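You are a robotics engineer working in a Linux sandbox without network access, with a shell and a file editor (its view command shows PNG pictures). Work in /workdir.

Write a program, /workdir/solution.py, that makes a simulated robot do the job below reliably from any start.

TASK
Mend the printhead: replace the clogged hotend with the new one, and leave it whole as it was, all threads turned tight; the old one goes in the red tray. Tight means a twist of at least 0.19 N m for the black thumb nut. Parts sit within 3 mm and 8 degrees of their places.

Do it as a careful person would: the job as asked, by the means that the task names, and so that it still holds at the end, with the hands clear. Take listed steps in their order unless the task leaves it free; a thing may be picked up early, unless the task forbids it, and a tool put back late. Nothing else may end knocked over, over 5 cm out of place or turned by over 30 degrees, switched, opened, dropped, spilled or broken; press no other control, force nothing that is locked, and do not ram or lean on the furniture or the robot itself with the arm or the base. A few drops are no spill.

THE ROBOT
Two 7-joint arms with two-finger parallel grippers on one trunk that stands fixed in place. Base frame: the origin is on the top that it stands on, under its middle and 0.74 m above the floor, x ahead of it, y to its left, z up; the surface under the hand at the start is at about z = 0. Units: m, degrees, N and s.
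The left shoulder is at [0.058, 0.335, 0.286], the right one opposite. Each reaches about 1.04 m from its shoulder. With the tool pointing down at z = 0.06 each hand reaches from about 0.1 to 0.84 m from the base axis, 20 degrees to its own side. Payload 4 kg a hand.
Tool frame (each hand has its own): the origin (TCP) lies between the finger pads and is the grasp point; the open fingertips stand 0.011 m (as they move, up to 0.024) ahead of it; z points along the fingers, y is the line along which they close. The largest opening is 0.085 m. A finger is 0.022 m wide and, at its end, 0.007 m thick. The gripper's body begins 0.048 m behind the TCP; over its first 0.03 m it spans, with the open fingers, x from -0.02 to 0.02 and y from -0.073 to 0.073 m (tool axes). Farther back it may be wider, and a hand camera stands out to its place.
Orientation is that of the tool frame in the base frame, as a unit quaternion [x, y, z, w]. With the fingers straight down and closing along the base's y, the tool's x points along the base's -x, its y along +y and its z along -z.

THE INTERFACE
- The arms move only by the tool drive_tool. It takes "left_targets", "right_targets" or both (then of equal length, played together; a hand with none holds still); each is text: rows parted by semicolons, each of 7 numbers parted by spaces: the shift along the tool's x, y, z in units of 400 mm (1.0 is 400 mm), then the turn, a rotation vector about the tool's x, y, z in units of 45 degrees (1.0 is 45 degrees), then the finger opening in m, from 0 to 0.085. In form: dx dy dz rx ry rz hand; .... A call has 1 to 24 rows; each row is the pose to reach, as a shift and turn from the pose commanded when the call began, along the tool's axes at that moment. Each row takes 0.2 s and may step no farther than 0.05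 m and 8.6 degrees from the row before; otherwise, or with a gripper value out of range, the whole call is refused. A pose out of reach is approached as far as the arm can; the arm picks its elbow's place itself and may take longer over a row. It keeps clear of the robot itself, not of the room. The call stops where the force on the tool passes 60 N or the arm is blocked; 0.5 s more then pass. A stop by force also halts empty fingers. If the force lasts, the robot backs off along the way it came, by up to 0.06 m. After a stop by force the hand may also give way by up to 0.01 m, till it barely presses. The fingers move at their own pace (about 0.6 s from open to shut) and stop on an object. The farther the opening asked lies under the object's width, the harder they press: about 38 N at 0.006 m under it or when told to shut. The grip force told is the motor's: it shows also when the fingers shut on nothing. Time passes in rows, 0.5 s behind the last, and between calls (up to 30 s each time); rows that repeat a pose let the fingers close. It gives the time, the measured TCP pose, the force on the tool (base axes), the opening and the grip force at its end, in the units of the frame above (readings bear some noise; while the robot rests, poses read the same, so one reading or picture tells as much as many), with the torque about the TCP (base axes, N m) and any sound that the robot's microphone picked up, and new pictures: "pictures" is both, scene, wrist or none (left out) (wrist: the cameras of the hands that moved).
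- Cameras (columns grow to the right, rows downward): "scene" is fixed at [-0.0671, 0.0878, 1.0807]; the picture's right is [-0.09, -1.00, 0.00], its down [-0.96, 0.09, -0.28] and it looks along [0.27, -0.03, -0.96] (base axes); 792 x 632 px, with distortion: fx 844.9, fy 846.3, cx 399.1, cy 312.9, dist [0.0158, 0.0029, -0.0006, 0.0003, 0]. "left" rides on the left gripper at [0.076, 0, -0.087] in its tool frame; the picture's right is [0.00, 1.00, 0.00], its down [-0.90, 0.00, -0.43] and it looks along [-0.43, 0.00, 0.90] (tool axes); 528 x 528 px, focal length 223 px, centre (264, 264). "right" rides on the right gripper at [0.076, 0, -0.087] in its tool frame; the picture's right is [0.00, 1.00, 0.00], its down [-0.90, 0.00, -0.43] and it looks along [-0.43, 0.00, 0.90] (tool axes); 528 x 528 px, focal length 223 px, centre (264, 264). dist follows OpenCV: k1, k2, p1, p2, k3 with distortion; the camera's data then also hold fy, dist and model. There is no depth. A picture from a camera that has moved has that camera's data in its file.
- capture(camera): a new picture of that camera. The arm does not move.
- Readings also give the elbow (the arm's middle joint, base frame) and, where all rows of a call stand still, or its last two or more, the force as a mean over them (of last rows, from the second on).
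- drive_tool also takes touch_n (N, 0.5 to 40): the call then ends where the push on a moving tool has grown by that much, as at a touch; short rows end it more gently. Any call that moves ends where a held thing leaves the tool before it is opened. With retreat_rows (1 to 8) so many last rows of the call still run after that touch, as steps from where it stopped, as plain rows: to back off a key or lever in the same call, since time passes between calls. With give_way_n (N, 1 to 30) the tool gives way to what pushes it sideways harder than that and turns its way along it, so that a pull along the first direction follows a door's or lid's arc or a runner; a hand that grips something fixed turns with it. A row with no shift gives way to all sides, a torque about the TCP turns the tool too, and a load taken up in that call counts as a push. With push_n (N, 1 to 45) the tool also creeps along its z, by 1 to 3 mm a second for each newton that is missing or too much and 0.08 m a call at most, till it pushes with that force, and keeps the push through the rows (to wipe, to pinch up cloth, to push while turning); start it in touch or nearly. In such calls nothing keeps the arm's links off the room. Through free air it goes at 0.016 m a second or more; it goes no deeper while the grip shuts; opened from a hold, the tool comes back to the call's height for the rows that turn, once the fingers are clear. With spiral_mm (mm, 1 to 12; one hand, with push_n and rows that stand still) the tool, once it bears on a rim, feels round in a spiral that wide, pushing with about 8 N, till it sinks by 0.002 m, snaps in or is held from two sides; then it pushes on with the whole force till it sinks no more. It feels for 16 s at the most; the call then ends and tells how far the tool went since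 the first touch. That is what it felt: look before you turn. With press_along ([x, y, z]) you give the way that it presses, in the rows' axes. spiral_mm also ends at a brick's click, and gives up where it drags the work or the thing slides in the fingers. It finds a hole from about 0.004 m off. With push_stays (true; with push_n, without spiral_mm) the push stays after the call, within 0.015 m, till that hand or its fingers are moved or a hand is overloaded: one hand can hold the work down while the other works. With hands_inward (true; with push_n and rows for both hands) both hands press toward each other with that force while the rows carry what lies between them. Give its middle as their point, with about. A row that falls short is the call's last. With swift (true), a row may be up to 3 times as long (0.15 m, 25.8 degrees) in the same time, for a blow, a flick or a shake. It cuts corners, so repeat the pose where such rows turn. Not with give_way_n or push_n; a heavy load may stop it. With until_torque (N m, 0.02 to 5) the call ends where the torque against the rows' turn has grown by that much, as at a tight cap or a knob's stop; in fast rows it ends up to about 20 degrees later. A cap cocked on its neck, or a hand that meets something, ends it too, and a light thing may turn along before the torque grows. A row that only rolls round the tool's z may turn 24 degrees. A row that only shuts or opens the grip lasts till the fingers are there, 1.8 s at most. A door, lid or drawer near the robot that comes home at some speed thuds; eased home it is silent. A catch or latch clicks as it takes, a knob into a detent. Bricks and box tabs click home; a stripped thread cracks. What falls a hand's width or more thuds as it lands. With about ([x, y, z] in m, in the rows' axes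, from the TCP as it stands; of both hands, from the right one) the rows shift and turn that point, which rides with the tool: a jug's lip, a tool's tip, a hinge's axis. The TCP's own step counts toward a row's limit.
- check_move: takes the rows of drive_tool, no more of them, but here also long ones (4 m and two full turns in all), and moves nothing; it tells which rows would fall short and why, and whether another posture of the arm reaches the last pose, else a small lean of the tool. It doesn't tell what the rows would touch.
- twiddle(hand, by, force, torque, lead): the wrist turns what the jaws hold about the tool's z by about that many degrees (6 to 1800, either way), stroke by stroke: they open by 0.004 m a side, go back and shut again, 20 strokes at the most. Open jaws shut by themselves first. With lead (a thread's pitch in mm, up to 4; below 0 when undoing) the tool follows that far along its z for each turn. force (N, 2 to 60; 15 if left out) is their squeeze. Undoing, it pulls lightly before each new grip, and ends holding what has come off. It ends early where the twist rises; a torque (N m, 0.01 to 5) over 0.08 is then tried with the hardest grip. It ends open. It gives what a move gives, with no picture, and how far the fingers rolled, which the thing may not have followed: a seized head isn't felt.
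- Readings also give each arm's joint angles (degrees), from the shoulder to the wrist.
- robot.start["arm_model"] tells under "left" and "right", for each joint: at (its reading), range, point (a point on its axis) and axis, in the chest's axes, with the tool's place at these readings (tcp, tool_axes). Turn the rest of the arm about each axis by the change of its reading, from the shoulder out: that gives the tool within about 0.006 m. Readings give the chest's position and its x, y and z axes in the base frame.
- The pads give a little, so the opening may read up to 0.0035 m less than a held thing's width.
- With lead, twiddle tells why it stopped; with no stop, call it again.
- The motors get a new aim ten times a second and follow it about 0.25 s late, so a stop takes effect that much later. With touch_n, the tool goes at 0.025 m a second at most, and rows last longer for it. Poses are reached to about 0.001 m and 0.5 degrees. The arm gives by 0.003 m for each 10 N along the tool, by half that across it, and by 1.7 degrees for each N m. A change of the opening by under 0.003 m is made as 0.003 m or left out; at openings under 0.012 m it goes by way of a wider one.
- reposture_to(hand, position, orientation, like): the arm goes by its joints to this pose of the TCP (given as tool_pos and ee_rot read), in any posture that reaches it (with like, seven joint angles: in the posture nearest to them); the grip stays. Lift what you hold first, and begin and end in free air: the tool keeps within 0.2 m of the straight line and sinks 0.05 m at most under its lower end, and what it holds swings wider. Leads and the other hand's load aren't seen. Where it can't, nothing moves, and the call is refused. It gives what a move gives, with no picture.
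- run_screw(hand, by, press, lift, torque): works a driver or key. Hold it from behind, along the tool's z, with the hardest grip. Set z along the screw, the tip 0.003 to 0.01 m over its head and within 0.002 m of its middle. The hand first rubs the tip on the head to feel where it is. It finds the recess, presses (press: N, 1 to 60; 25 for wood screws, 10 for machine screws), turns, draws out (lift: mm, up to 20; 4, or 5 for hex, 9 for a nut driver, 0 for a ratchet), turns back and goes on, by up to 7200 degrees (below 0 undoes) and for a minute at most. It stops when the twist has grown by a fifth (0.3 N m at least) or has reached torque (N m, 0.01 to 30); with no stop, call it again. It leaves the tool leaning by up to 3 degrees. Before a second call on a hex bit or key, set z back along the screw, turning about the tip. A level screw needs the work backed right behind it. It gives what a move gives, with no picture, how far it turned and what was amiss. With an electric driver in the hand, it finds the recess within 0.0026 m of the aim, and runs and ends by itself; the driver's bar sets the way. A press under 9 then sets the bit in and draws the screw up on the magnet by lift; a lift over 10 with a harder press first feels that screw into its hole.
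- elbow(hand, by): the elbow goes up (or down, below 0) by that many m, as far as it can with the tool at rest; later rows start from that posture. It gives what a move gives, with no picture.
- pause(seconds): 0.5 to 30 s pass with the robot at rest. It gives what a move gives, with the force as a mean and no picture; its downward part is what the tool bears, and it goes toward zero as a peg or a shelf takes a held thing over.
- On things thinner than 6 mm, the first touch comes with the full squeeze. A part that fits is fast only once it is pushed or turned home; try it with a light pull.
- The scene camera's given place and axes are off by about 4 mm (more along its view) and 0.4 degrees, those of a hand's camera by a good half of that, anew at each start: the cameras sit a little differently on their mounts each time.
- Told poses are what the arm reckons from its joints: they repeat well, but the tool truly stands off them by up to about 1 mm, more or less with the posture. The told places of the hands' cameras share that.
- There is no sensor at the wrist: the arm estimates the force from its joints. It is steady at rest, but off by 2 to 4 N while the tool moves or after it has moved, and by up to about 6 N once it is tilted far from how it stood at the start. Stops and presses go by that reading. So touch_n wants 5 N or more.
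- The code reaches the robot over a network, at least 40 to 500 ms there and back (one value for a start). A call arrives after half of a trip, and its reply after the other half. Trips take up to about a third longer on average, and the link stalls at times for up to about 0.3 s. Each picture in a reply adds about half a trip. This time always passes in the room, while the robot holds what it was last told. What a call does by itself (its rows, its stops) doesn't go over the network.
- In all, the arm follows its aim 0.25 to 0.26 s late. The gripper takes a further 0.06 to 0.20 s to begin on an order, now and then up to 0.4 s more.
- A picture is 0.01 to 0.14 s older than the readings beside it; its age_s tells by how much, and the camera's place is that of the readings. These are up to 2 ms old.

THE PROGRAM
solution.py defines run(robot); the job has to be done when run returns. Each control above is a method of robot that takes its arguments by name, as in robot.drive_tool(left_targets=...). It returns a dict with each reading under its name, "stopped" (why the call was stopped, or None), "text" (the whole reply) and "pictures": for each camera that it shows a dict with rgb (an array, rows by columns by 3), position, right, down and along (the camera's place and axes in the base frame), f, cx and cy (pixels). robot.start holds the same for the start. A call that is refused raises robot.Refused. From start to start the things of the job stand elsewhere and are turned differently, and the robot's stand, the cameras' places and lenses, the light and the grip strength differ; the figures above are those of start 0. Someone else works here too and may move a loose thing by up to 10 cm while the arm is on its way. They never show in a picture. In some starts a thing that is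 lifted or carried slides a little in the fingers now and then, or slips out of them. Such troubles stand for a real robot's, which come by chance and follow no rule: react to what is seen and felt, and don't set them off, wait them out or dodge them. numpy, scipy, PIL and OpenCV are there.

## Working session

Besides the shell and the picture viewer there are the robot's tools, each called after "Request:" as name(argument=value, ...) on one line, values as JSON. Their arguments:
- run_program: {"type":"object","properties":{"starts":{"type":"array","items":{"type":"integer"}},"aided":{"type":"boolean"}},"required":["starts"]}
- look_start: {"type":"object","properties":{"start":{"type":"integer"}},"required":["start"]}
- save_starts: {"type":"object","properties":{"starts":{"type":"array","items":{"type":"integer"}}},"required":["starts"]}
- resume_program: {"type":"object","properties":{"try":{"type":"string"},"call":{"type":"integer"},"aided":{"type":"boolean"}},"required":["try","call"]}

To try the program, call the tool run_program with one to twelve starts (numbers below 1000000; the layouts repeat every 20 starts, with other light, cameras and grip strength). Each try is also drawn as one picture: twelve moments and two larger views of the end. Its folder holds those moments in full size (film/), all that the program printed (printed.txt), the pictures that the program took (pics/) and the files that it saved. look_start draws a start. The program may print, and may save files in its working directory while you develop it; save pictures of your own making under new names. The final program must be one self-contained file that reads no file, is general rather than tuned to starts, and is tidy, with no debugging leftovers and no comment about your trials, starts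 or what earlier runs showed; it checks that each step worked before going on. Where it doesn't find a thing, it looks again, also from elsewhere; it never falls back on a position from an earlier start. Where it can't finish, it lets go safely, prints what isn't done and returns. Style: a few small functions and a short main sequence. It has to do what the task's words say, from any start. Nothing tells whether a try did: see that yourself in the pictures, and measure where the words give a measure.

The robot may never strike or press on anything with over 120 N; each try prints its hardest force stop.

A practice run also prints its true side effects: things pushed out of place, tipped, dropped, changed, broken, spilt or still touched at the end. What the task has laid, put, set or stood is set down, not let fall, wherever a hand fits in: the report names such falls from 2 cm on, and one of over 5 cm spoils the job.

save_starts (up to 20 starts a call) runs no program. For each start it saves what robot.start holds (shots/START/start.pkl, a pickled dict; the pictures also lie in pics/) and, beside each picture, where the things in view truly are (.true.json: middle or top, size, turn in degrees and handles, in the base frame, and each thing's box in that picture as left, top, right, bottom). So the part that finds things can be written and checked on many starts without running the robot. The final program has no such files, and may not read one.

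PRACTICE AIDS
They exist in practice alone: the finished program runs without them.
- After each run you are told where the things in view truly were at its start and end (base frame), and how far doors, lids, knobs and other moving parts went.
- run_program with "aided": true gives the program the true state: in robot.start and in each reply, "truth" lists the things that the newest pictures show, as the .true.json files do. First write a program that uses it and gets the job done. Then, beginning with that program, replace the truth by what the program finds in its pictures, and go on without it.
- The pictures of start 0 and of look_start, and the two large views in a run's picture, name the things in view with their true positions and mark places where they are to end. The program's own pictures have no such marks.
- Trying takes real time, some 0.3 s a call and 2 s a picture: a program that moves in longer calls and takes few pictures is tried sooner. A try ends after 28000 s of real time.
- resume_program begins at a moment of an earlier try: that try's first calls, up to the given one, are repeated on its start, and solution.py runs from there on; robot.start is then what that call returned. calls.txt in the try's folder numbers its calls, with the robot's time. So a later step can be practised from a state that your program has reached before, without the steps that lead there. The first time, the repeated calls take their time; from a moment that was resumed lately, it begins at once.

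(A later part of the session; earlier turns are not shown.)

```bash
cd /workdir && ls && wc -l src/* && cat src/a_see.py
```

```text
build.sh
dev
mont.py
pics
runs
shots
show_truth.py
solution.py
src
start0
v
  397 src/a_see.py
  625 src/b_do.py
    6 src/x_short.py
   73 src/z_dev.py
 1101 total
"""Mend the printhead: swap the clogged hotend for the new one and close the head up again.

Each part is modelled as a few convex solids. The models serve to find the parts in the
pictures, to measure how they sit in the fingers, and to keep the hand clear of them.
Poses are 4 x 4 matrices in m, angles are in degrees, and the models are drawn in mm.
"""
from dataclasses import dataclass
from functools import cached_property, lru_cache
from itertools import product

import cv2
import numpy as np
from numpy.linalg import inv, norm
from scipy import ndimage
from scipy.spatial import ConvexHull
from scipy.spatial.transform import Rotation

MM = 0.001
CELL = 5 * MM
GRID = np.moveaxis(np.mgrid[-40:180, -170:170, 0:1][..., 0], 0, -1) * CELL  # covers the table top
LEVEL = np.array([1, 1, 0, 0, 0, 1])  # the freedoms of a thing that stands flat


# ---------------------------------------------------------------- poses

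def frame(at=(0, 0, 0), turn=(0, 0, 0)):
    """The pose (or poses) with this origin and rotation vector."""
    at, turn = np.broadcast_arrays(at, turn)
    pose = np.zeros(at.shape[:-1] + (4, 4))
    pose[..., :3, :3] = Rotation.from_rotvec(np.radians(turn)).as_matrix()
    pose[..., :3, 3], pose[..., 3, 3] = at, 1
    return pose


def moved(pose, points):
    return np.asarray(points) @ pose[..., :3, :3].swapaxes(-1, -2) + pose[..., None, :3, 3]


def rotvec(pose):
    return Rotation.from_matrix(pose[:3, :3]).as_rotvec(degrees=True)


def spin(yaw):
    return frame(turn=np.multiply.outer(yaw, (0, 0, 1)))


def raised(pose, height):
    return frame((0, 0, height)) @ pose


def tilt(pose):
    return np.degrees(np.arccos(np.clip(pose[2, 2], -1, 1)))


def split(pose):
    """A pose's turn as a yaw followed by a lean about a level axis."""
    axis = np.array([-pose[1, 2], pose[0, 2], 0])
    lean = axis / max(norm(axis), 1e-12) * tilt(pose)
    return rotvec(frame(turn=-lean) @ pose)[2], lean


def levelled(pose):
    return frame(pose[:3, 3]) @ spin(split(pose)[0])


def wrap(angle):
    return (angle + 180) % 360 - 180


DOWN = frame(turn=(0, 180, 0))


def tool(at, yaw, lean=(0, 0, 0)):
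    """A tool pose with the fingers down."""
    return frame(at, lean) @ spin(yaw) @ DOWN


# ---------------------------------------------------------------- models

# Log brightness, blue against red, and green against both, all relative to the table top:
# the mean of each, then its spread.
COLOURS = {
    "table": ((0.0, 0.0, 0.0), (0.6, 0.08, 0.06)),
    "hand": ((-1.1, -0.23, -0.02), (0.6, 0.12, 0.08)),
    "blue": ((-0.35, 0.72, 0.0), (0.7, 0.27, 0.2)),
    "orange": ((-0.45, -1.15, -0.07), (0.7, 0.33, 0.15)),
    "red": ((-0.55, -1.25, -0.45), (0.7, 0.35, 0.15)),
    "brass": ((-0.4, -0.9, 0.1), (0.7, 0.35, 0.2)),
    "brown": ((-0.75, -0.38, -0.03), (0.4, 0.12, 0.08)),
    "white": ((0.2, -0.33, -0.01), (0.45, 0.09, 0.07)),
    "grey": ((-0.3, -0.24, -0.02), (0.5, 0.09, 0.07)),
    "metal": ((-0.05, -0.22, -0.02), (0.7, 0.09, 0.07)),
    "dark": ((-0.85, -0.25, -0.02), (0.55, 0.11, 0.08)),
    "black": ((-1.2, -0.25, -0.02), (0.55, 0.12, 0.08)),
}
NAMES = list(COLOURS)
TABLE, HAND = 0, 1
VIVID = 2.5 * np.eye(3) - 0.5  # stresses a change of hue over one of brightness


def both(half):
    return -half, half


def box(x, y, z):
    return np.array(list(product(x, y, z)), float)


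def disc(diameter, z, x=0):
    rim = 0.504 * diameter * np.exp(2j * np.pi * np.arange(20) / 20)
    return np.array([(x + p.real, p.imag, height) for height in z for p in rim])


def shaft(diameter, y):
    return disc(diameter, y)[:, [0, 2, 1]]


class Shape:
    """Convex solids, each given as its colour and its corners. The first has the main colour.
    A loose part tumbles about the given axis when it falls."""

    def __init__(self, *solids, tumbles=(0, 0, 0), spacing=2.5):
        hulls = [ConvexHull(corners * MM) for _, corners in solids]
        planes = [np.unique(hull.equations.round(7), axis=0) for hull in hulls]
        self.solids, self.tumbles = solids, tumbles
        self.colours = np.array([NAMES.index(colour) for colour, _ in solids])
        self.planes, self.first = np.vstack(planes), np.cumsum([0, *map(len, planes[:-1])])
        self.edges = np.array([(*sample, colour) for hull, colour in zip(hulls, self.colours)
                               for sample in self.sample_edges(hull, spacing * MM)])
        self.points = np.vstack([self.edges[:, :3], *(hull.points for hull in hulls)])
        self.radius = norm(self.points, axis=1).max()

    @staticmethod
    def sample_edges(hull, spacing):
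        """Points along the edges, each with the edge's direction and its two faces' normals."""
        for (face, corner), other in np.ndenumerate(hull.neighbors):
            one, two = hull.equations[[face, other], :3]
            if face < other and one @ two < 0.9999:
                a, b = hull.points[np.delete(hull.simplices[face], corner)]
                count = round(norm(b - a) / spacing + 0.3)
                for k in range(count):
                    yield *(a + (b - a) * (k + 0.5) / count), *(b - a) / norm(b - a), *one, *two

    def cast(self, eye, rays):
        """The colour and depth that each ray meets first; the depth is infinite for a miss."""
        colour, depth = np.zeros(len(rays), int), np.full(len(rays), np.inf)
        near = norm(np.cross(rays, eye), axis=1) < self.radius * norm(rays, axis=1)
        slope = rays[near] @ self.planes[:, :3].T + 1e-12
        meets = -(self.planes[:, :3] @ eye + self.planes[:, 3]) / slope
        enters = np.maximum.reduceat(np.where(slope < 0, meets, 0), self.first, axis=1)
        leaves = np.minimum.reduceat(np.where(slope > 0, meets, np.inf), self.first, axis=1)
        enters[enters >= leaves] = np.inf
        colour[near], depth[near] = self.colours[enters.argmin(1)], enters.min(1)
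        return colour, depth

    def distance(self, points):
        outside = points @ self.planes[:, :3].T + self.planes[:, 3]
        return np.maximum.reduceat(outside, self.first, axis=1).min(1)

    @cached_property
    def aspects(self):
        """How the shape looks from many sides: samples on it and on a rim around it."""
        rng = np.random.default_rng(0)
        grid = np.mgrid[-1.3:1.3:48j, -1.3:1.3:48j, 0:1].reshape(3, -1).T * self.radius
        aspects = []
        for axes in Rotation.random(300, rng).as_matrix():
            eye, rays = 0.3 * axes[2], grid @ axes - 0.3 * axes[2]
            colour, depth = self.cast(eye, rays)
            gap, nearest = ndimage.distance_transform_edt(
                np.isinf(depth).reshape(48, 48), return_indices=True)
            on, rim = np.flatnonzero(gap == 0), np.flatnonzero((gap > 0) & (gap <= 3))
            chosen = np.r_[np.resize(rng.permutation(on), 140), rng.choice(rim, 60)]
            source = (48 * nearest[0] + nearest[1]).ravel()[chosen]
            aspects.append((axes[2], eye + rays[chosen] * depth[source, None],
                            colour[source] + len(NAMES) * (source != chosen),
                            np.repeat([len(on) / 140, len(rim) / 60], [140, 60])))
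        sides, points, labels, areas = map(np.array, zip(*aspects))
        telling = labels % len(NAMES) == self.colours[0]
        areas[telling] *= max(1, (~telling).sum() / telling.sum())
        return sides, points, labels, areas / areas[:, :140].sum(1).mean()


def hotend_shape(block_colour):
    return Shape((block_colour, box(both(7.6), (-26, -14.2), both(10))),
                 ("metal", shaft(21.2, (-11.3, 13.4))), ("metal", shaft(15.5, (13.4, 32))),
                 ("brass", np.vstack([shaft(7, (-26, -28.5)), (0, -32, 0)])), tumbles=(0, 1, 0))


def fingertip(opening):
    """How far the fingertips stand ahead of the TCP, both in mm."""
    return np.sqrt(57.15 ** 2 - (opening / 2 - 5.2) ** 2) - 33.15


@lru_cache
def hand_shape(opening):
    half, tip = opening / 2, fingertip(opening)
    pad = box(both(11), (half, half + 7.5), (tip - 38, tip))
    link = np.vstack([box(both(11), (half + 7, half + 13), [tip - 15]),
                      box(both(14), (half, half + 24), [tip - 43]),
                      box(both(20), (5, 73), (-72, -95))])
    return Shape(*[("hand", solid * (1, side, 1)) for solid in (pad, link) for side in (-1, 1)],
                 ("hand", box(both(18), both(20), (-72, -48))), ("hand", disc(86, (-140, -72))),
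                 ("hand", box((-62, -38), both(16), (-115, -65))),
                 ("hand", box((78, 98), both(16), (-118, -84))),
                 ("hand", box((-45, 85), both(48), (-175, -140))), spacing=5)


STUDS = (-52, 52)
JIG = Shape(("white", box(both(65.6), both(43.6), (7, 24.9))),
            ("grey", box(both(90.2), both(65.1), (0, 7.3))),
            *[("dark", box((66 * s, 77.8 * s), both(19.6), (8, 21.7))) for s in (-1, 1)],
            *[("white", box((9 * s, 12 * s), (-27, -16), (24, 36))) for s in (-1, 1)],
            *[("white", box((7 * s, 16 * s), (22, 26.5), (24, 40))) for s in (-1, 1)],
            *[("white", disc(6, (24, 70), x)) for x in STUDS], spacing=4)
COVER = Shape(("orange", box(both(44.3), both(19.7), (5.5, 8.8))),
              *[("orange", disc(17.3, (-20, 16.6), x)) for x in STUDS],
              ("dark", box(both(20), both(20), (8.8, 19.7))), ("metal", disc(15.6, (19.7, 19.8))),
              *[("black", disc(7.5, (z - 0.1, z + 0.1), x)) for x in STUDS for z in (-20, 16.6)],
              tumbles=(1, 0, 0))
NUT = Shape(("dark", disc(24.4, (-2.9, 7))), ("dark", disc(15, (-7, -2.9))),
            *[("black", disc(6, (z - 0.1, z + 0.1))) for z in (-7, 7)], tumbles=(1, 0, 0), spacing=1.3)
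OLD_HOTEND, NEW_HOTEND = hotend_shape("brown"), hotend_shape("blue")
TRAY = Shape(("red", box(both(58), both(58), (0, 4))),
             *[("red", box((57 * s, 60 * s), both(57), (0, 28))) for s in (-1, 1)],
             *[("red", box(both(57), (57 * s, 60 * s), (0, 28))) for s in (-1, 1)], spacing=4)

# Where the parts sit on the jig, in mm.
HOTEND_SEAT, COVER_SEAT, NUT_SEATS = (0, -1.1, 37), (0, 0, 46), [(x, 0, 69) for x in STUDS]
HEAD = Shape(*[(colour, corners + seat)
               for shape, seat in [(COVER, COVER_SEAT), (OLD_HOTEND, HOTEND_SEAT), (JIG, 0),
                                   *product([NUT], NUT_SEATS)]
               for colour, corners in shape.solids], spacing=3)


# ---------------------------------------------------------------- seeing

class View:
    """A picture with its camera, and the hand that shows in it."""

    def __init__(self, picture, mount=np.eye(4), hand=None):
        self.hand = [hand] if hand else []
        self.focal = np.array([picture["f"], picture.get("fy", picture["f"])])
        self.middle = np.array([picture["cx"], picture["cy"]]) - 0.5
        axes = np.array([picture["right"], picture["down"], picture["along"]]).T
        self.pose = frame(picture["position"], rotvec(axes)) @ mount
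        self.image = cv2.GaussianBlur(np.float32(picture["rgb"]), (0, 0), 0.7)

    @cached_property
    def likeness(self):
        """For each colour, a map of how much the pixels look like it, from 0 to 1."""
        mix = np.float32([[1 / 3, -1, -0.5], [1 / 3, 0, 1], [1 / 3, 1, -0.5]])
        tone = np.log(cv2.GaussianBlur(self.image, (0, 0), 0.7) + 8) @ mix
        coarse = cv2.resize(tone, (64, 64), interpolation=cv2.INTER_AREA).reshape(-1, 3)
        tone -= np.median(coarse[coarse[:, 1] > np.percentile(coarse[:, 1], 95) - 0.1], axis=0)
        return np.float32([np.exp(-0.5 * (((tone - mean) / spread) ** 2).sum(2))
                           for mean, spread in np.float32(list(COLOURS.values()))])

    def pixels(self, points):
        """Where points given in the camera's own frame fall in the picture."""
        return points[..., :2] / np.maximum(points[..., 2:], MM) * self.focal + self.middle

    def cells(self, pixels):
        """Row and column of the pixels; those out of view land on the picture's border."""
        cells = np.clip(pixels + 0.5, 0, np.array(self.image.shape[1::-1]) - 1).astype(int)
        return cells[..., 1], cells[..., 0]

    def sample(self, image, places):
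        """What a map laid over the picture holds at these places of the room."""
        return image[self.cells(self.pixels(moved(inv(self.pose), places)))]

    def trace(self, things, pixels):
        """The colour and depth that the hand and these (shape, pose) pairs give the pixels."""
        colour, depth = np.full(len(pixels), TABLE), np.full(len(pixels), np.inf)
        rays = np.c_[(pixels - self.middle) / self.focal, np.ones(len(pixels))]
        for shape, pose in things + self.hand:
            camera = inv(pose) @ self.pose
            met, far = shape.cast(camera[:3, 3], rays @ camera[:3, :3].T)
            colour, depth = np.where(far < depth, met, colour), np.minimum(far, depth)
        return colour, depth

    def surprise(self, others):
        """Maps of how much better each colour explains the pixels than the known things do,
        followed by the same as penalties for a shape's rim, and the known things' depth."""
        rows, columns = self.image.shape[:2]
        pixels = np.mgrid[0:rows:2, 0:columns:2][::-1].reshape(2, -1).T + 0.5
        colour, depth = [image.reshape(rows // 2, -1).repeat(2, 0).repeat(2, 1)
                         for image in self.trace(others, pixels)]
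        expected = np.take_along_axis(self.likeness, colour[None], 0)
        gain = self.likeness - expected - 0.1
        penalty = 0.7 * np.maximum(gain, 0) + np.maximum(0.5 - expected, 0)
        return np.vstack([gain, -penalty]) * ndimage.binary_erosion(colour != HAND), depth

    def outline(self, shape, pose, others):
        """The shape's visible contour: points, pixels, normals and the colours on both sides."""
        local = inv(self.pose) @ pose
        sight = inv(local)[:3, 3] - shape.edges[:, :3]
        facing = [(sight * shape.edges[:, k:k + 3]).sum(1) for k in (6, 9)]
        edges = shape.edges[facing[0] * facing[1] < 0]
        points = moved(local, edges[:, :3])
        pixels = self.pixels(points)
        along = self.pixels(moved(local, edges[:, :3] + MM * edges[:, 3:6])) - pixels
        normals = along[:, ::-1] * (1, -1) / norm(along, axis=1, keepdims=True)
        colours, depths = map(np.array, zip(*[
            self.trace([(shape, pose), *others], pixels + side * normals) for side in (-1, 1)]))
        shown = ((colours == edges[:, 12]).sum(0) == 1) & (colours != HAND).all(0)
        shown &= depths.min(0) > points[:, 2] - 15 * MM
        shown &= (abs(pixels - self.middle) < self.middle - 8).all(1)
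        return edges[shown, :3], pixels[shown], normals[shown], colours[:, shown]

    def edge_offsets(self, pixels, normals, colours, reach):
        """How far along each normal the likeliest edge lies, and how sure that is, from 0 to 1."""
        steps = np.arange(-reach - 2, reach + 2.01, 0.25)
        lines = pixels[:, None] + steps[:, None] * normals[:, None]
        beside = normals[:, None, ::-1] * (1, -1)
        profile = np.mean([cv2.remap(self.image, np.float32(lines + k * beside), None,
                                     cv2.INTER_CUBIC) for k in (-1, 0, 1)], axis=0)
        change = norm((profile[:, 12:-4] - profile[:, 4:-12]) @ VIVID, axis=2)
        before, after = self.likeness[(colours[..., None], *self.cells(lines))]
        agrees = ((after - before)[:, 16:] - (after - before)[:, :-16]).clip(-0.1, 0.9) + 0.1
        steps = steps[8:-8]
        peak = (change == ndimage.maximum_filter1d(change, 3)) & (abs(steps) < reach)
        sure = peak * np.sqrt(agrees) * np.minimum(3 * change / (profile[:, 8:-8].mean(2) + 15), 1)
        best = (sure * np.exp(-(steps / reach) ** 2)).argmax(1)
        return steps[best], sure[np.arange(len(best)), best]


def colour_score(shape, poses, view, gain, depth):
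    """How much of what is unexplained in a view the shape would explain at each pose."""
    sides, points, labels, areas = shape.aspects
    local = inv(view.pose) @ poses
    side = (inv(local)[:, :3, 3] @ sides.T).argmax(1)
    points = moved(local, points[side])
    rows, columns = view.cells(view.pixels(points))
    in_front = points[..., 2] < depth[rows, columns] + 3 * MM
    return (gain[labels[side], rows, columns] * in_front * areas[side]).sum(1)


def guess_poses(shape, maps, region, rng, count=20000):
    """Poses that put the shape's main colour on unexplained patches of about the right size."""
    _, points, labels, _ = shape.aspects
    patch = points[labels == shape.colours[0]]
    heights = np.arange(10, 80, 10) * MM if any(shape.tumbles) else [patch[:, 2].mean()]
    places = np.array([GRID + (0, 0, height) for height in heights])
    seen = sum(view.sample(gain[shape.colours[0]], places).clip(0) for view, gain, _ in maps)
    fine, broad = [ndimage.gaussian_filter(seen, k * norm(patch.std(0)) / CELL, axes=(1, 2))
                   for k in (0.6, 1.5)]
    odds = (np.float64(fine - broad).clip(0) ** 4 + 1e-12) * region
    chosen = rng.choice(places.reshape(-1, 3), count, p=odds.ravel() / odds.sum())
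    turns = rng.uniform(-180, 180, (2, count))
    return frame(chosen) @ spin(turns[0]) @ frame(turn=np.outer(turns[1], shape.tumbles)) \
        @ frame(-patch.mean(0))


def hunt(shape, views, others, region):
    """The pose within a region of the table whose colours suit the views best, and its score."""
    rng = np.random.default_rng(0)
    maps = [(view, *view.surprise(others)) for view in views]
    step = np.repeat([0.12 * shape.radius, 15], 3) * (1 if any(shape.tumbles) else LEVEL)

    def score(poses):
        return np.mean([colour_score(shape, poses, *each) for each in maps], axis=0)

    poses = guess_poses(shape, maps, region, rng)
    scores = np.concatenate([score(some) for some in np.array_split(poses, 20)])
    for keep, size in zip(np.geomspace(250, 4, 16).astype(int), np.geomspace(1, 0.15, 16)):
        jolts = rng.normal(size=(1500 // keep * keep, 6)) * step * size
        jolts[:keep] = 0
        trials = np.resize(poses[np.argsort(-scores)[:keep]], (len(jolts), 4, 4))
        trials = trials @ frame(*np.hsplit(jolts, 2))
        results = score(trials)
        best = results.reshape(-1, keep).argmax(0) * keep + np.arange(keep)
        poses, scores = trials[best], results[best]
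    return poses[scores.argmax()], scores.max()


def fit(shape, pose, views, others, slack, camera_slack=(0,) * 6):
    """Lay the shape's contour on the pictures' edges. The slack (mm and degrees) tells how far
    the pose, and the camera on its mount, may be off. Also gives the share of contour matched."""
    scale = np.r_[slack, camera_slack] * np.tile(np.repeat([MM, 1], 3), 2)
    cameras, change = [view.pose for view in views], np.zeros(12)
    for reach in (10, 8, 6, 5, 4, 3, 3, 2, 2, 2):
        shift, turn, *on_mount = np.hsplit((change + 0.001 * np.eye(13, 12, -1)) * scale, 4)
        poses = frame(pose[:3, 3] + shift, turn) @ frame(-pose[:3, 3]) @ pose
        mounts = frame(*on_mount)
        slopes, misses, matched = [np.eye(12)], [-change], [[False] * 5]
        for view, camera in zip(views, cameras):
            view.pose = camera @ mounts[0]
            points, pixels, normals, colours = view.outline(shape, poses[0], others)
            if len(points):
                offsets, sure = view.edge_offsets(pixels, normals, colours, reach)
                weights = sure / np.hypot(1, 3 * offsets / reach)
                shifts = view.pixels(moved(inv(camera @ mounts[1:]) @ poses[1:], points)) - pixels
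                slopes.append(((shifts * normals).sum(2) / 0.001 * weights).T)
                misses.append(offsets * weights)
                matched.append((sure > 0.2) * np.exp(-0.5 * offsets ** 2))
        change += np.linalg.lstsq(np.vstack(slopes), np.concatenate(misses), rcond=None)[0]
    return poses[0], np.concatenate(matched).mean()
```

```bash
cd /workdir && sed -n 1,420p src/b_do.py
```

```text
# ---------------------------------------------------------------- parts

class Retry(Exception):
    """A step went wrong in a way that a fresh attempt may mend."""


def require(condition, complaint):
    if not condition:
        raise Retry(complaint)


@dataclass(eq=False)
class Grip:
    """A way to hold a part: the fingers come along the frame's z and close along its y."""
    frame: np.ndarray
    width: int
    for_fitting: bool


def grips(at, width, yaws, rolls=(0,), for_fitting=False):
    return [Grip(frame(np.multiply(at, MM), (0, roll, 0)) @ spin(yaw) @ DOWN, width, for_fitting)
            for yaw in yaws for roll in rolls]


NUT_GRIPS = grips((0, 0, 2), 25, range(0, 360, 15), for_fitting=True)
HOTEND_GRIPS = (grips((0, 0, 0), 22, (90, 270), range(0, 180, 15), for_fitting=True)
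                + grips((0, 0, 0), 64, (0, 180)))
COVER_GRIPS = (grips((0, 0, 13), 40, (0, 180), for_fitting=True) + grips((0, 0, 16), 40, (90, 270))
               + [grip for x in STUDS for grip in grips((x, 0, -8), 18, range(0, 360, 45))])


@dataclass(eq=False)
class Part:
    name: str
    shape: Shape
    twin: tuple = (0, 0, 180)  # a turn that leaves its looks unchanged
    grips: list = None
    seat: tuple = None
    pose: np.ndarray = None  # where it was last
    known: bool = False  # whether it is still taken to be there

    def take_pose(self, pose):
        """Of the pose and its twin, adopt the more upright one, else the less turned one."""
        self.pose = max((pose, pose @ frame(turn=self.twin)),
                        key=lambda each: (round(each[2, 2], 3), each[:3, 0] @ self.pose[:3, 0]))
        self.known = True


# ---------------------------------------------------------------- arms

class Arm:
    """One arm with the pose that it was last told to take, and what it holds."""

    def __init__(self, robot, hand):
        self.robot, self.hand, self.reply = robot, hand, robot.start
        x, y, _ = robot.start["arm_model"][hand]["point"][0]
        self.shoulder = np.add(robot.start["chest position"], (x, y, 0))
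        self.side = np.sign(y)
        self.aim, self.opening, self.mount = self.pose(), 85, None
        self.held, self.hold = None, None

    def read(self, name):
        return self.reply[f"{self.hand}_{name}"]

    def pose(self):
        turn = Rotation.from_quat(self.read("ee_rot")).as_rotvec(degrees=True)
        return frame(self.read("tool_pos"), turn)

    def polar(self, pose):
        """A tool pose as bearing and distance from the shoulder, height, wrist roll and lean."""
        yaw, lean = split(pose @ DOWN)
        x, y, _ = pose[:3, 3] - self.shoulder
        bearing = np.degrees(np.arctan2(y, x))
        return np.array([bearing, np.hypot(x, y), pose[2, 3], wrap(yaw - bearing - 180), *lean])

    def placed(self, bearing, distance, height, roll, *lean):
        way = np.array([np.cos(np.radians(bearing)), np.sin(np.radians(bearing))])
        at = (*self.shoulder[:2] + distance * way, height)
        return tool(at, bearing + 180 + roll, lean or (0, 0, 0))

    def reaches(self, pose):
        wrist = pose[:3, 3] - 0.31 * pose[:3, 2]
        return 0.265 < norm(wrist - self.shoulder) < 0.715

    def effort(self, start, goal):
        """A cost for rolling the wrist, above all to the end of its range."""
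        first, last = self.polar(start)[3], self.polar(goal)[3]
        return 0.03 * abs(last - first) + 0.03 * abs(last) + 0.5 * max(abs(last) - 150, 0)

    def path(self, start, goal, step):
        """Poses that swing round the shoulder and keep the wrist's roll within its range."""
        a, b = self.polar(start), self.polar(goal)
        if abs(wrap(b[3] - a[3])) < 20:
            b[3] = a[3] + wrap(b[3] - a[3])
        else:
            roll = -self.side * self.read("joint angles")[6]
            a[3] = roll + wrap(a[3] - roll)
        length = norm([np.radians(b[0] - a[0]) * max(a[1], b[1]), *(b - a)[1:3]])
        turn = abs((b - a)[[0, 3]].sum()) + norm((b - a)[4:])
        count = int(max(length / step, turn / 8)) + 1
        return [self.placed(*each) for each in np.linspace(a, b, count + 1)[1:]]

    def drive(self, poses, **options):
        """Pass through the poses. Tells whether the tool got to the last one unhindered."""
        for first in range(0, len(poses), 24):
            steps = inv(self.aim) @ poses[first:first + 24]
            turns = Rotation.from_matrix(steps[:, :3, :3]).as_rotvec(degrees=True)
            for before, turn in zip(turns, turns[1:]):
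                if norm(turn - before) > 180:
                    turn *= 1 - 360 / norm(turn)
            rows = np.c_[steps[:, :3, 3] / 0.4, turns / 45, [self.opening * MM] * len(steps)]
            targets = "; ".join(" ".join(f"{value:.6f}" for value in row) for row in rows)
            self.reply = self.robot.drive_tool(**{f"{self.hand}_targets": targets}, **options)
            self.aim = self.aim @ steps[-1]
            stopped = self.reply["stopped"] or norm((self.pose() - self.aim)[:3, 3]) > 4 * MM
            if stopped or "push_n" in options:
                self.aim = self.pose()
            if self.held:
                self.held.pose = self.pose() @ self.hold
                require(self.grips_something(), f"the {self.held.name} left the fingers")
            if stopped:
                return False
        return True

    def go(self, goal, step=0.02, **options):
        return self.drive(self.path(self.aim, goal, step), **options)

    def feel_to(self, goal):
        return self.go(goal, 2 * MM, touch_n=7)

    def set_opening(self, opening):
        if opening != self.opening:
            self.opening = opening
            self.drive([self.aim])

    def grips_something(self):
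        return self.read("grip_width") > (self.opening + 2) * MM

    def reposture(self, goal):
        """Take the pose with the elbow straight up."""
        bearing, _, _, roll = -self.side * self.polar(goal)[:4]
        self.reply = self.robot.reposture_to(
            hand=self.hand, position=goal[:3, 3].tolist(), like=[bearing, 30, 0, 90, 0, 60, roll],
            orientation=Rotation.from_matrix(goal[:3, :3]).as_quat().tolist())
        self.aim = goal

    def twiddle(self, by, force, torque):
        """Turn a nut on its thread. Tells why that ended early, if it did."""
        self.reply = self.robot.twiddle(hand=self.hand, by=by, force=force, torque=torque,
                                        lead=PITCH * by / abs(by))
        self.aim = self.pose()
        return self.reply["text"].partition("stopped:")[2]


PITCH = 1.0


# ---------------------------------------------------------------- the bench

def around(place, radius):
    return norm(GRID[..., :2] - place[:2], axis=-1) < radius


def nearest(region, place):
    """The places of a region of the table, the nearest first."""
    return GRID[region][np.argsort(norm(GRID[region][:, :2] - place[:2], axis=1))]


class Bench:
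    """What is known of the table and the parts on it, and moving and looking about there."""

    def __init__(self, robot):
        self.robot, self.rng, self.daring = robot, np.random.default_rng(0), 0
        self.arm, self.idle = Arm(robot, "right"), Arm(robot, "left")
        self.posts = np.array([(0, 0, 0), self.arm.shoulder, self.idle.shoulder])[:, :2]
        self.jig, self.tray = Part("printhead", HEAD), Part("red tray", TRAY)
        self.cover = Part("fan cover", COVER, grips=COVER_GRIPS, seat=COVER_SEAT)
        self.nuts = [Part("thumb nut", NUT, grips=NUT_GRIPS, seat=seat) for seat in NUT_SEATS]
        self.old = Part("clogged hotend", OLD_HOTEND, (0, 180, 0), HOTEND_GRIPS, HOTEND_SEAT)
        self.new = Part("new hotend", NEW_HOTEND, (0, 180, 0), HOTEND_GRIPS, HOTEND_SEAT)
        self.parts = [self.jig, self.tray, self.cover, *self.nuts, self.old, self.new]
        self.room = np.full(GRID.shape[:2], -1.0)  # how far inside bare table each place lies

    def others(self, *parts):
        return [(part.shape, part.pose) for part in self.parts if part.known and part not in parts]

    def seat(self, part):
        return self.jig.pose @ frame(np.multiply(part.seat, MM))

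    def off_seat(self, part):
        return norm((part.pose - self.seat(part))[:3, 3])

    def view(self, arm, picture):
        """Make a view of a hand's picture, and note where it shows bare table."""
        hand = hand_shape(round(arm.read("grip_width") / MM)), arm.pose()
        view = View(picture, np.eye(4) if arm.mount is None else arm.mount, hand)
        bare = cv2.blur(view.likeness[TABLE], (3, 3)) > 0.3
        bare = ndimage.binary_erosion(bare, iterations=3)
        for part in self.parts:
            if part.known and view.sample(bare, moved(part.pose, part.shape.points)).mean() > 0.5:
                part.known = False
        self.add_ground(view.sample(bare, GRID))
        return view

    def add_ground(self, region):
        """Note more of the table as free of unknown things, leaving out stray specks."""
        pieces, _ = ndimage.label(region | (self.room > 0))
        free = (pieces > 0) & (np.bincount(pieces.ravel())[pieces] > 200)
        inside, outside = map(ndimage.distance_transform_edt, (free, ~free))
        self.room = (inside - outside) * CELL

    def look(self):
        hand = self.arm.hand
        return self.view(self.arm, self.robot.capture(camera=hand)["pictures"][hand])

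    def gaps(self, points, *ignored):
        """How far points are from everything but the table top. Whatever is neither bare table
        nor a known part is taken for a steep heap, at most as high as the leaflet."""
        room = ndimage.map_coordinates(self.room, (points - GRID[0, 0]).T[:2] / CELL, order=1)
        gaps = [np.maximum((2 * room + points[:, 2]) / np.sqrt(5), points[:, 2] - 0.28)]
        gaps += [shape.distance(moved(inv(pose), points)) for shape, pose in self.others(*ignored)]
        return np.min(gaps, axis=0)

    def clear(self, points, margin, *ignored):
        from_robot = norm(points[:, None, :2] - self.posts, axis=2).min() - 0.05
        return min(from_robot, self.gaps(points, *ignored).min()) > margin

    def load(self):
        """Points on the hand and on what it holds, in the tool's frame."""
        arm = self.arm
        held = [moved(arm.hold, arm.held.shape.points)] if arm.held else []
        return np.vstack([hand_shape(arm.opening).points, *held])

    def clear_height(self, pose):
        """The least height, from the pose's own up, at which the hand and its load are clear."""
        points = moved(pose, self.load()) - (0, 0, pose[2, 3])
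        for height in np.arange(pose[2, 3], 0.35, 8 * MM):
            lifted = points + (0, 0, height)
            if min(self.gaps(lifted).min(), lifted[:, 2].min()) > 12 * MM:
                return height
        return max(pose[2, 3], 0.35)

    def travel(self, goal):
        """Go to the pose over whatever is in the way, and no higher than that takes."""
        arm = self.arm
        route = [arm.aim, *arm.path(arm.aim, goal, 0.015 if arm.held else 0.025)]
        heights = ndimage.maximum_filter1d([self.clear_height(pose) for pose in route], 3)
        stops = [arm.aim, *(raised(pose, z - pose[2, 3]) for pose, z in zip(route, heights)), goal]
        poses = [pose for leg in zip(stops, stops[1:]) for pose in arm.path(*leg, 0.026)]
        require(arm.drive(poses), "the arm was held up on its way")

    def easy_ground(self, reach=0.66):
        """Where the working hand can turn all round."""
        region = around(self.arm.shoulder, reach) & ~around(self.arm.shoulder, 0.28)
        return region & ~np.any([around(post, 0.18) for post in self.posts], axis=0)

    def withdraw(self):
        """Fold the working arm up beside its own base."""
        bearing, _, _, roll = self.arm.polar(self.arm.aim)[:4]
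        self.travel(self.arm.placed(bearing, 0.18, 0.4, np.clip(roll, -130, 130)))

    def choose_arm(self, *parts):
        """Put the arm to work that best reaches the jig and these parts; the other makes way."""
        places = np.array([part.pose[:2, 3] for part in (self.jig, self.jig, *parts)])

        def strain(arm):
            return (((norm(places - arm.shoulder[:2], axis=1) - 0.49) / 0.2) ** 4).sum()

        if strain(self.idle) + (self.arm.mount is not None) * 2 < strain(self.arm):
            self.withdraw()
            self.arm, self.idle = self.idle, self.arm
        bearing, *folded = self.idle.polar(self.idle.aim)
        for swing in range(0, max(round(100 - self.idle.side * bearing), 1), 5):
            aside = self.idle.placed(bearing + self.idle.side * swing, *folded)
            if norm(places - aside[:2, 3], axis=1).min() > 0.3:
                break
        if swing:
            self.idle.go(aside, 0.04)
        if self.arm.mount is None and self.jig.known:
            require(self.inspect(self.jig, self.jig.pose[:3, 3]), "the printhead is not in view")

    def raise_elbow(self, place):
        """If the elbow has sunk, lift it again, high over the place where there is free air."""
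        if abs(self.arm.read("joint angles")[2]) > 25:
            above = frame(nearest(self.easy_ground(0.55), place)[0] + (0, 0, 0.37)) @ DOWN
            roll = np.clip(self.arm.polar(self.arm.aim)[3], -115, 115)
            self.travel(self.arm.placed(*self.arm.polar(above)[:3], roll))
            self.arm.reposture(self.arm.aim)

    def look_round(self, place, height):
        """Three views of a place, between which nothing but the wrist turns."""
        arm = self.arm
        self.raise_elbow(place)
        spot = nearest(self.easy_ground(0.7 - 0.4 * height), place)[0]
        bearing, distance = arm.polar(frame(spot) @ DOWN)[:2]
        rolls = np.copysign(115, arm.polar(arm.aim)[3]) * np.array([1, 0, -1])
        opening, arm.opening = arm.opening, 85
        height = max(self.clear_height(arm.placed(bearing, distance, height, roll))
                     for roll in range(-120, 121, 20)) + 0.02
        arm.opening = opening
        self.travel(arm.placed(bearing, distance, height, rolls[0]))
        arm.set_opening(85)
        views = []
        for roll in rolls:
            arm.reposture(arm.placed(bearing, distance, height, roll))
            views.append(self.look())
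        return views

    def footing(self, part, pose):
        """How far the part would float over what is under it; below 0, sink into it."""
        points = moved(pose, part.shape.points)
        return min([points[:, 2].min()] + [shape.distance(moved(inv(at), points)).min()
                                           for shape, at in self.others(part)])

    def inspect(self, part, place):
        """Look closely whether the part is at the place, and how it lies. The first such look
        of a hand also shows how its camera sits on its mount."""
        views = self.look_round(place, max(place[2] + 0.05, part.shape.radius))
        shape, others = part.shape, self.others(part)
        pose, _ = hunt(shape, views, others, around(place, 0.02 + shape.radius))
        if any(shape.tumbles):
            fits = [fit(shape, pose @ frame(turn=np.multiply(shape.tumbles, angle)), views, others,
                        (4, 4, 4, 15, 15, 15)) for angle in range(0, 360, 45)]
            pose, match = max(fits, key=lambda one: one[1] - 20 * abs(self.footing(part, one[0])))
        else:
            told, unsure = views[0].pose, self.arm.mount is None
            pose, match = fit(shape, pose, views, others, 5 * LEVEL, unsure * np.repeat([3, 0.3], 3))
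            if unsure and match > GOOD_MATCH:
                self.arm.mount = inv(told) @ views[0].pose
        if match > GOOD_MATCH:
            part.take_pose(pose)
            if tilt(part.pose) < 6:
                part.pose = levelled(part.pose)
            flat = moved(inv(part.pose), GRID.reshape(-1, 3) + (0, 0, part.pose[2, 3]))
            self.add_ground(shape.distance(flat).reshape(self.room.shape) < 12 * MM)
        return match > GOOD_MATCH and views

    def search(self, part):
        """Look for a part from above where it was last, then from other places."""
        place, region = part.pose[:3, 3], around(part.pose[:3, 3], 0.6)
        for _ in range(3):
            views = self.look_round(place, 0.26)
            for _ in range(3):
                guess, score = hunt(part.shape, views, self.others(part), region)
                if score < 0.1:
                    break
                self.choose_arm(Part(part.name, part.shape, pose=guess))
                if close_views := self.inspect(part, guess[:3, 3]):
                    return close_views
                region &= ~around(guess[:3, 3], 0.02 + part.shape.radius)
            place = self.rng.choice(GRID[(self.room > 0.06) & around(self.jig.pose[:3, 3], 0.4)])
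        raise Retry(f"the {part.name} is nowhere to be seen")

    def refit(self, part, slack=None):
        """Measure a known part anew in one picture from where the hand is."""
        if slack is None:
            slack = (6, 6, 1, 0, 0, 6) if tilt(part.pose) < 1 else (3, 3, 1, 3, 3, 3)
        pose, match = fit(part.shape, part.pose, [self.look()], self.others(part), slack)
        part.known = match > GOOD_MATCH
        require(part.known, f"the {part.name} is not where it should be")
        part.pose = pose


GOOD_MATCH = 0.5


# ---------------------------------------------------------------- handling

def plan_grip(bench, part, fitting):
    """The best clear way to grasp a part, as the grip and the tool's pose in the part's frame."""
    arm, options = bench.arm, []
    for grip, pitch in product(part.grips, range(-180, 180, 6)):
        local = grip.frame @ frame(turn=(0, pitch, 0))
        pose = part.pose @ local
        if (lean := tilt(pose @ DOWN)) < 50 and arm.reaches(pose):
            askew = tilt(local @ DOWN)
            cost = askew + 0.5 * lean + 60 * abs(pose[2, 1]) + arm.effort(arm.aim, pose)
            if askew > 1 or not grip.for_fitting:
                cost += 60
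            elif fitting and part.shape is not NUT:
                cost += arm.effort(pose, bench.seat(part) @ local)
            cost += bench.rng.uniform(0, bench.daring)
            options += [(cost + 3 * rank, grip, local @ frame(
                (aside * MM, 0, (depth - fingertip(grip.width)) * MM)))
                for rank, (aside, depth) in enumerate(BITES)]
    for _, grip, local in sorted(options, key=lambda option: option[0]):
        shut, wide = [moved(local, hand_shape(grip.width + k).points) for k in (4, PLAY)]
        points = moved(part.pose, np.vstack([shut, wide, wide - 0.02 * local[:3, 2]]))
        if points[:, 2].min() > 0.5 * MM and part.shape.distance(shut).min() > 0.5 * MM \
                and bench.clear(points, MM, part):
            return grip, local
    part.known = False
    raise Retry(f"the fingers cannot get at the {part.name}")


BITES = ((0, 7), (0, 5), (4, 7), (-4, 7), (6, 4), (-6, 4))
PLAY = 10


def grasp(bench, part, *bound_for):
    """Close the fingers on a part. Tells whether it is then held squarely enough to be fitted."""
    bench.choose_arm(part, *bound_for)
    arm, fitting = bench.arm, bench.jig in bound_for
    for distance in (0.045, 0.025):
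        grip, local = plan_grip(bench, part, fitting)
        bench.travel(part.pose @ local @ frame((0, 0, -distance)))
        arm.set_opening(grip.width + PLAY)
        bench.refit(part)
    arm.feel_to(part.pose @ local)
    require(norm((arm.pose() - part.pose @ local)[:3, 3]) < 3.5 * MM, "the fingers met something")
    if arm.reply["stopped"]:
        arm.go(raised(arm.aim, MM))
    arm.held, arm.hold, part.known = part, inv(arm.pose()) @ part.pose, False
    arm.hold[1, 3] = inv(local)[1, 3]
    arm.set_opening(grip.width - 9)
    return grip.for_fitting and tilt(local @ DOWN) < 1 and abs(arm.hold[0, 3]) < 2 * MM
```

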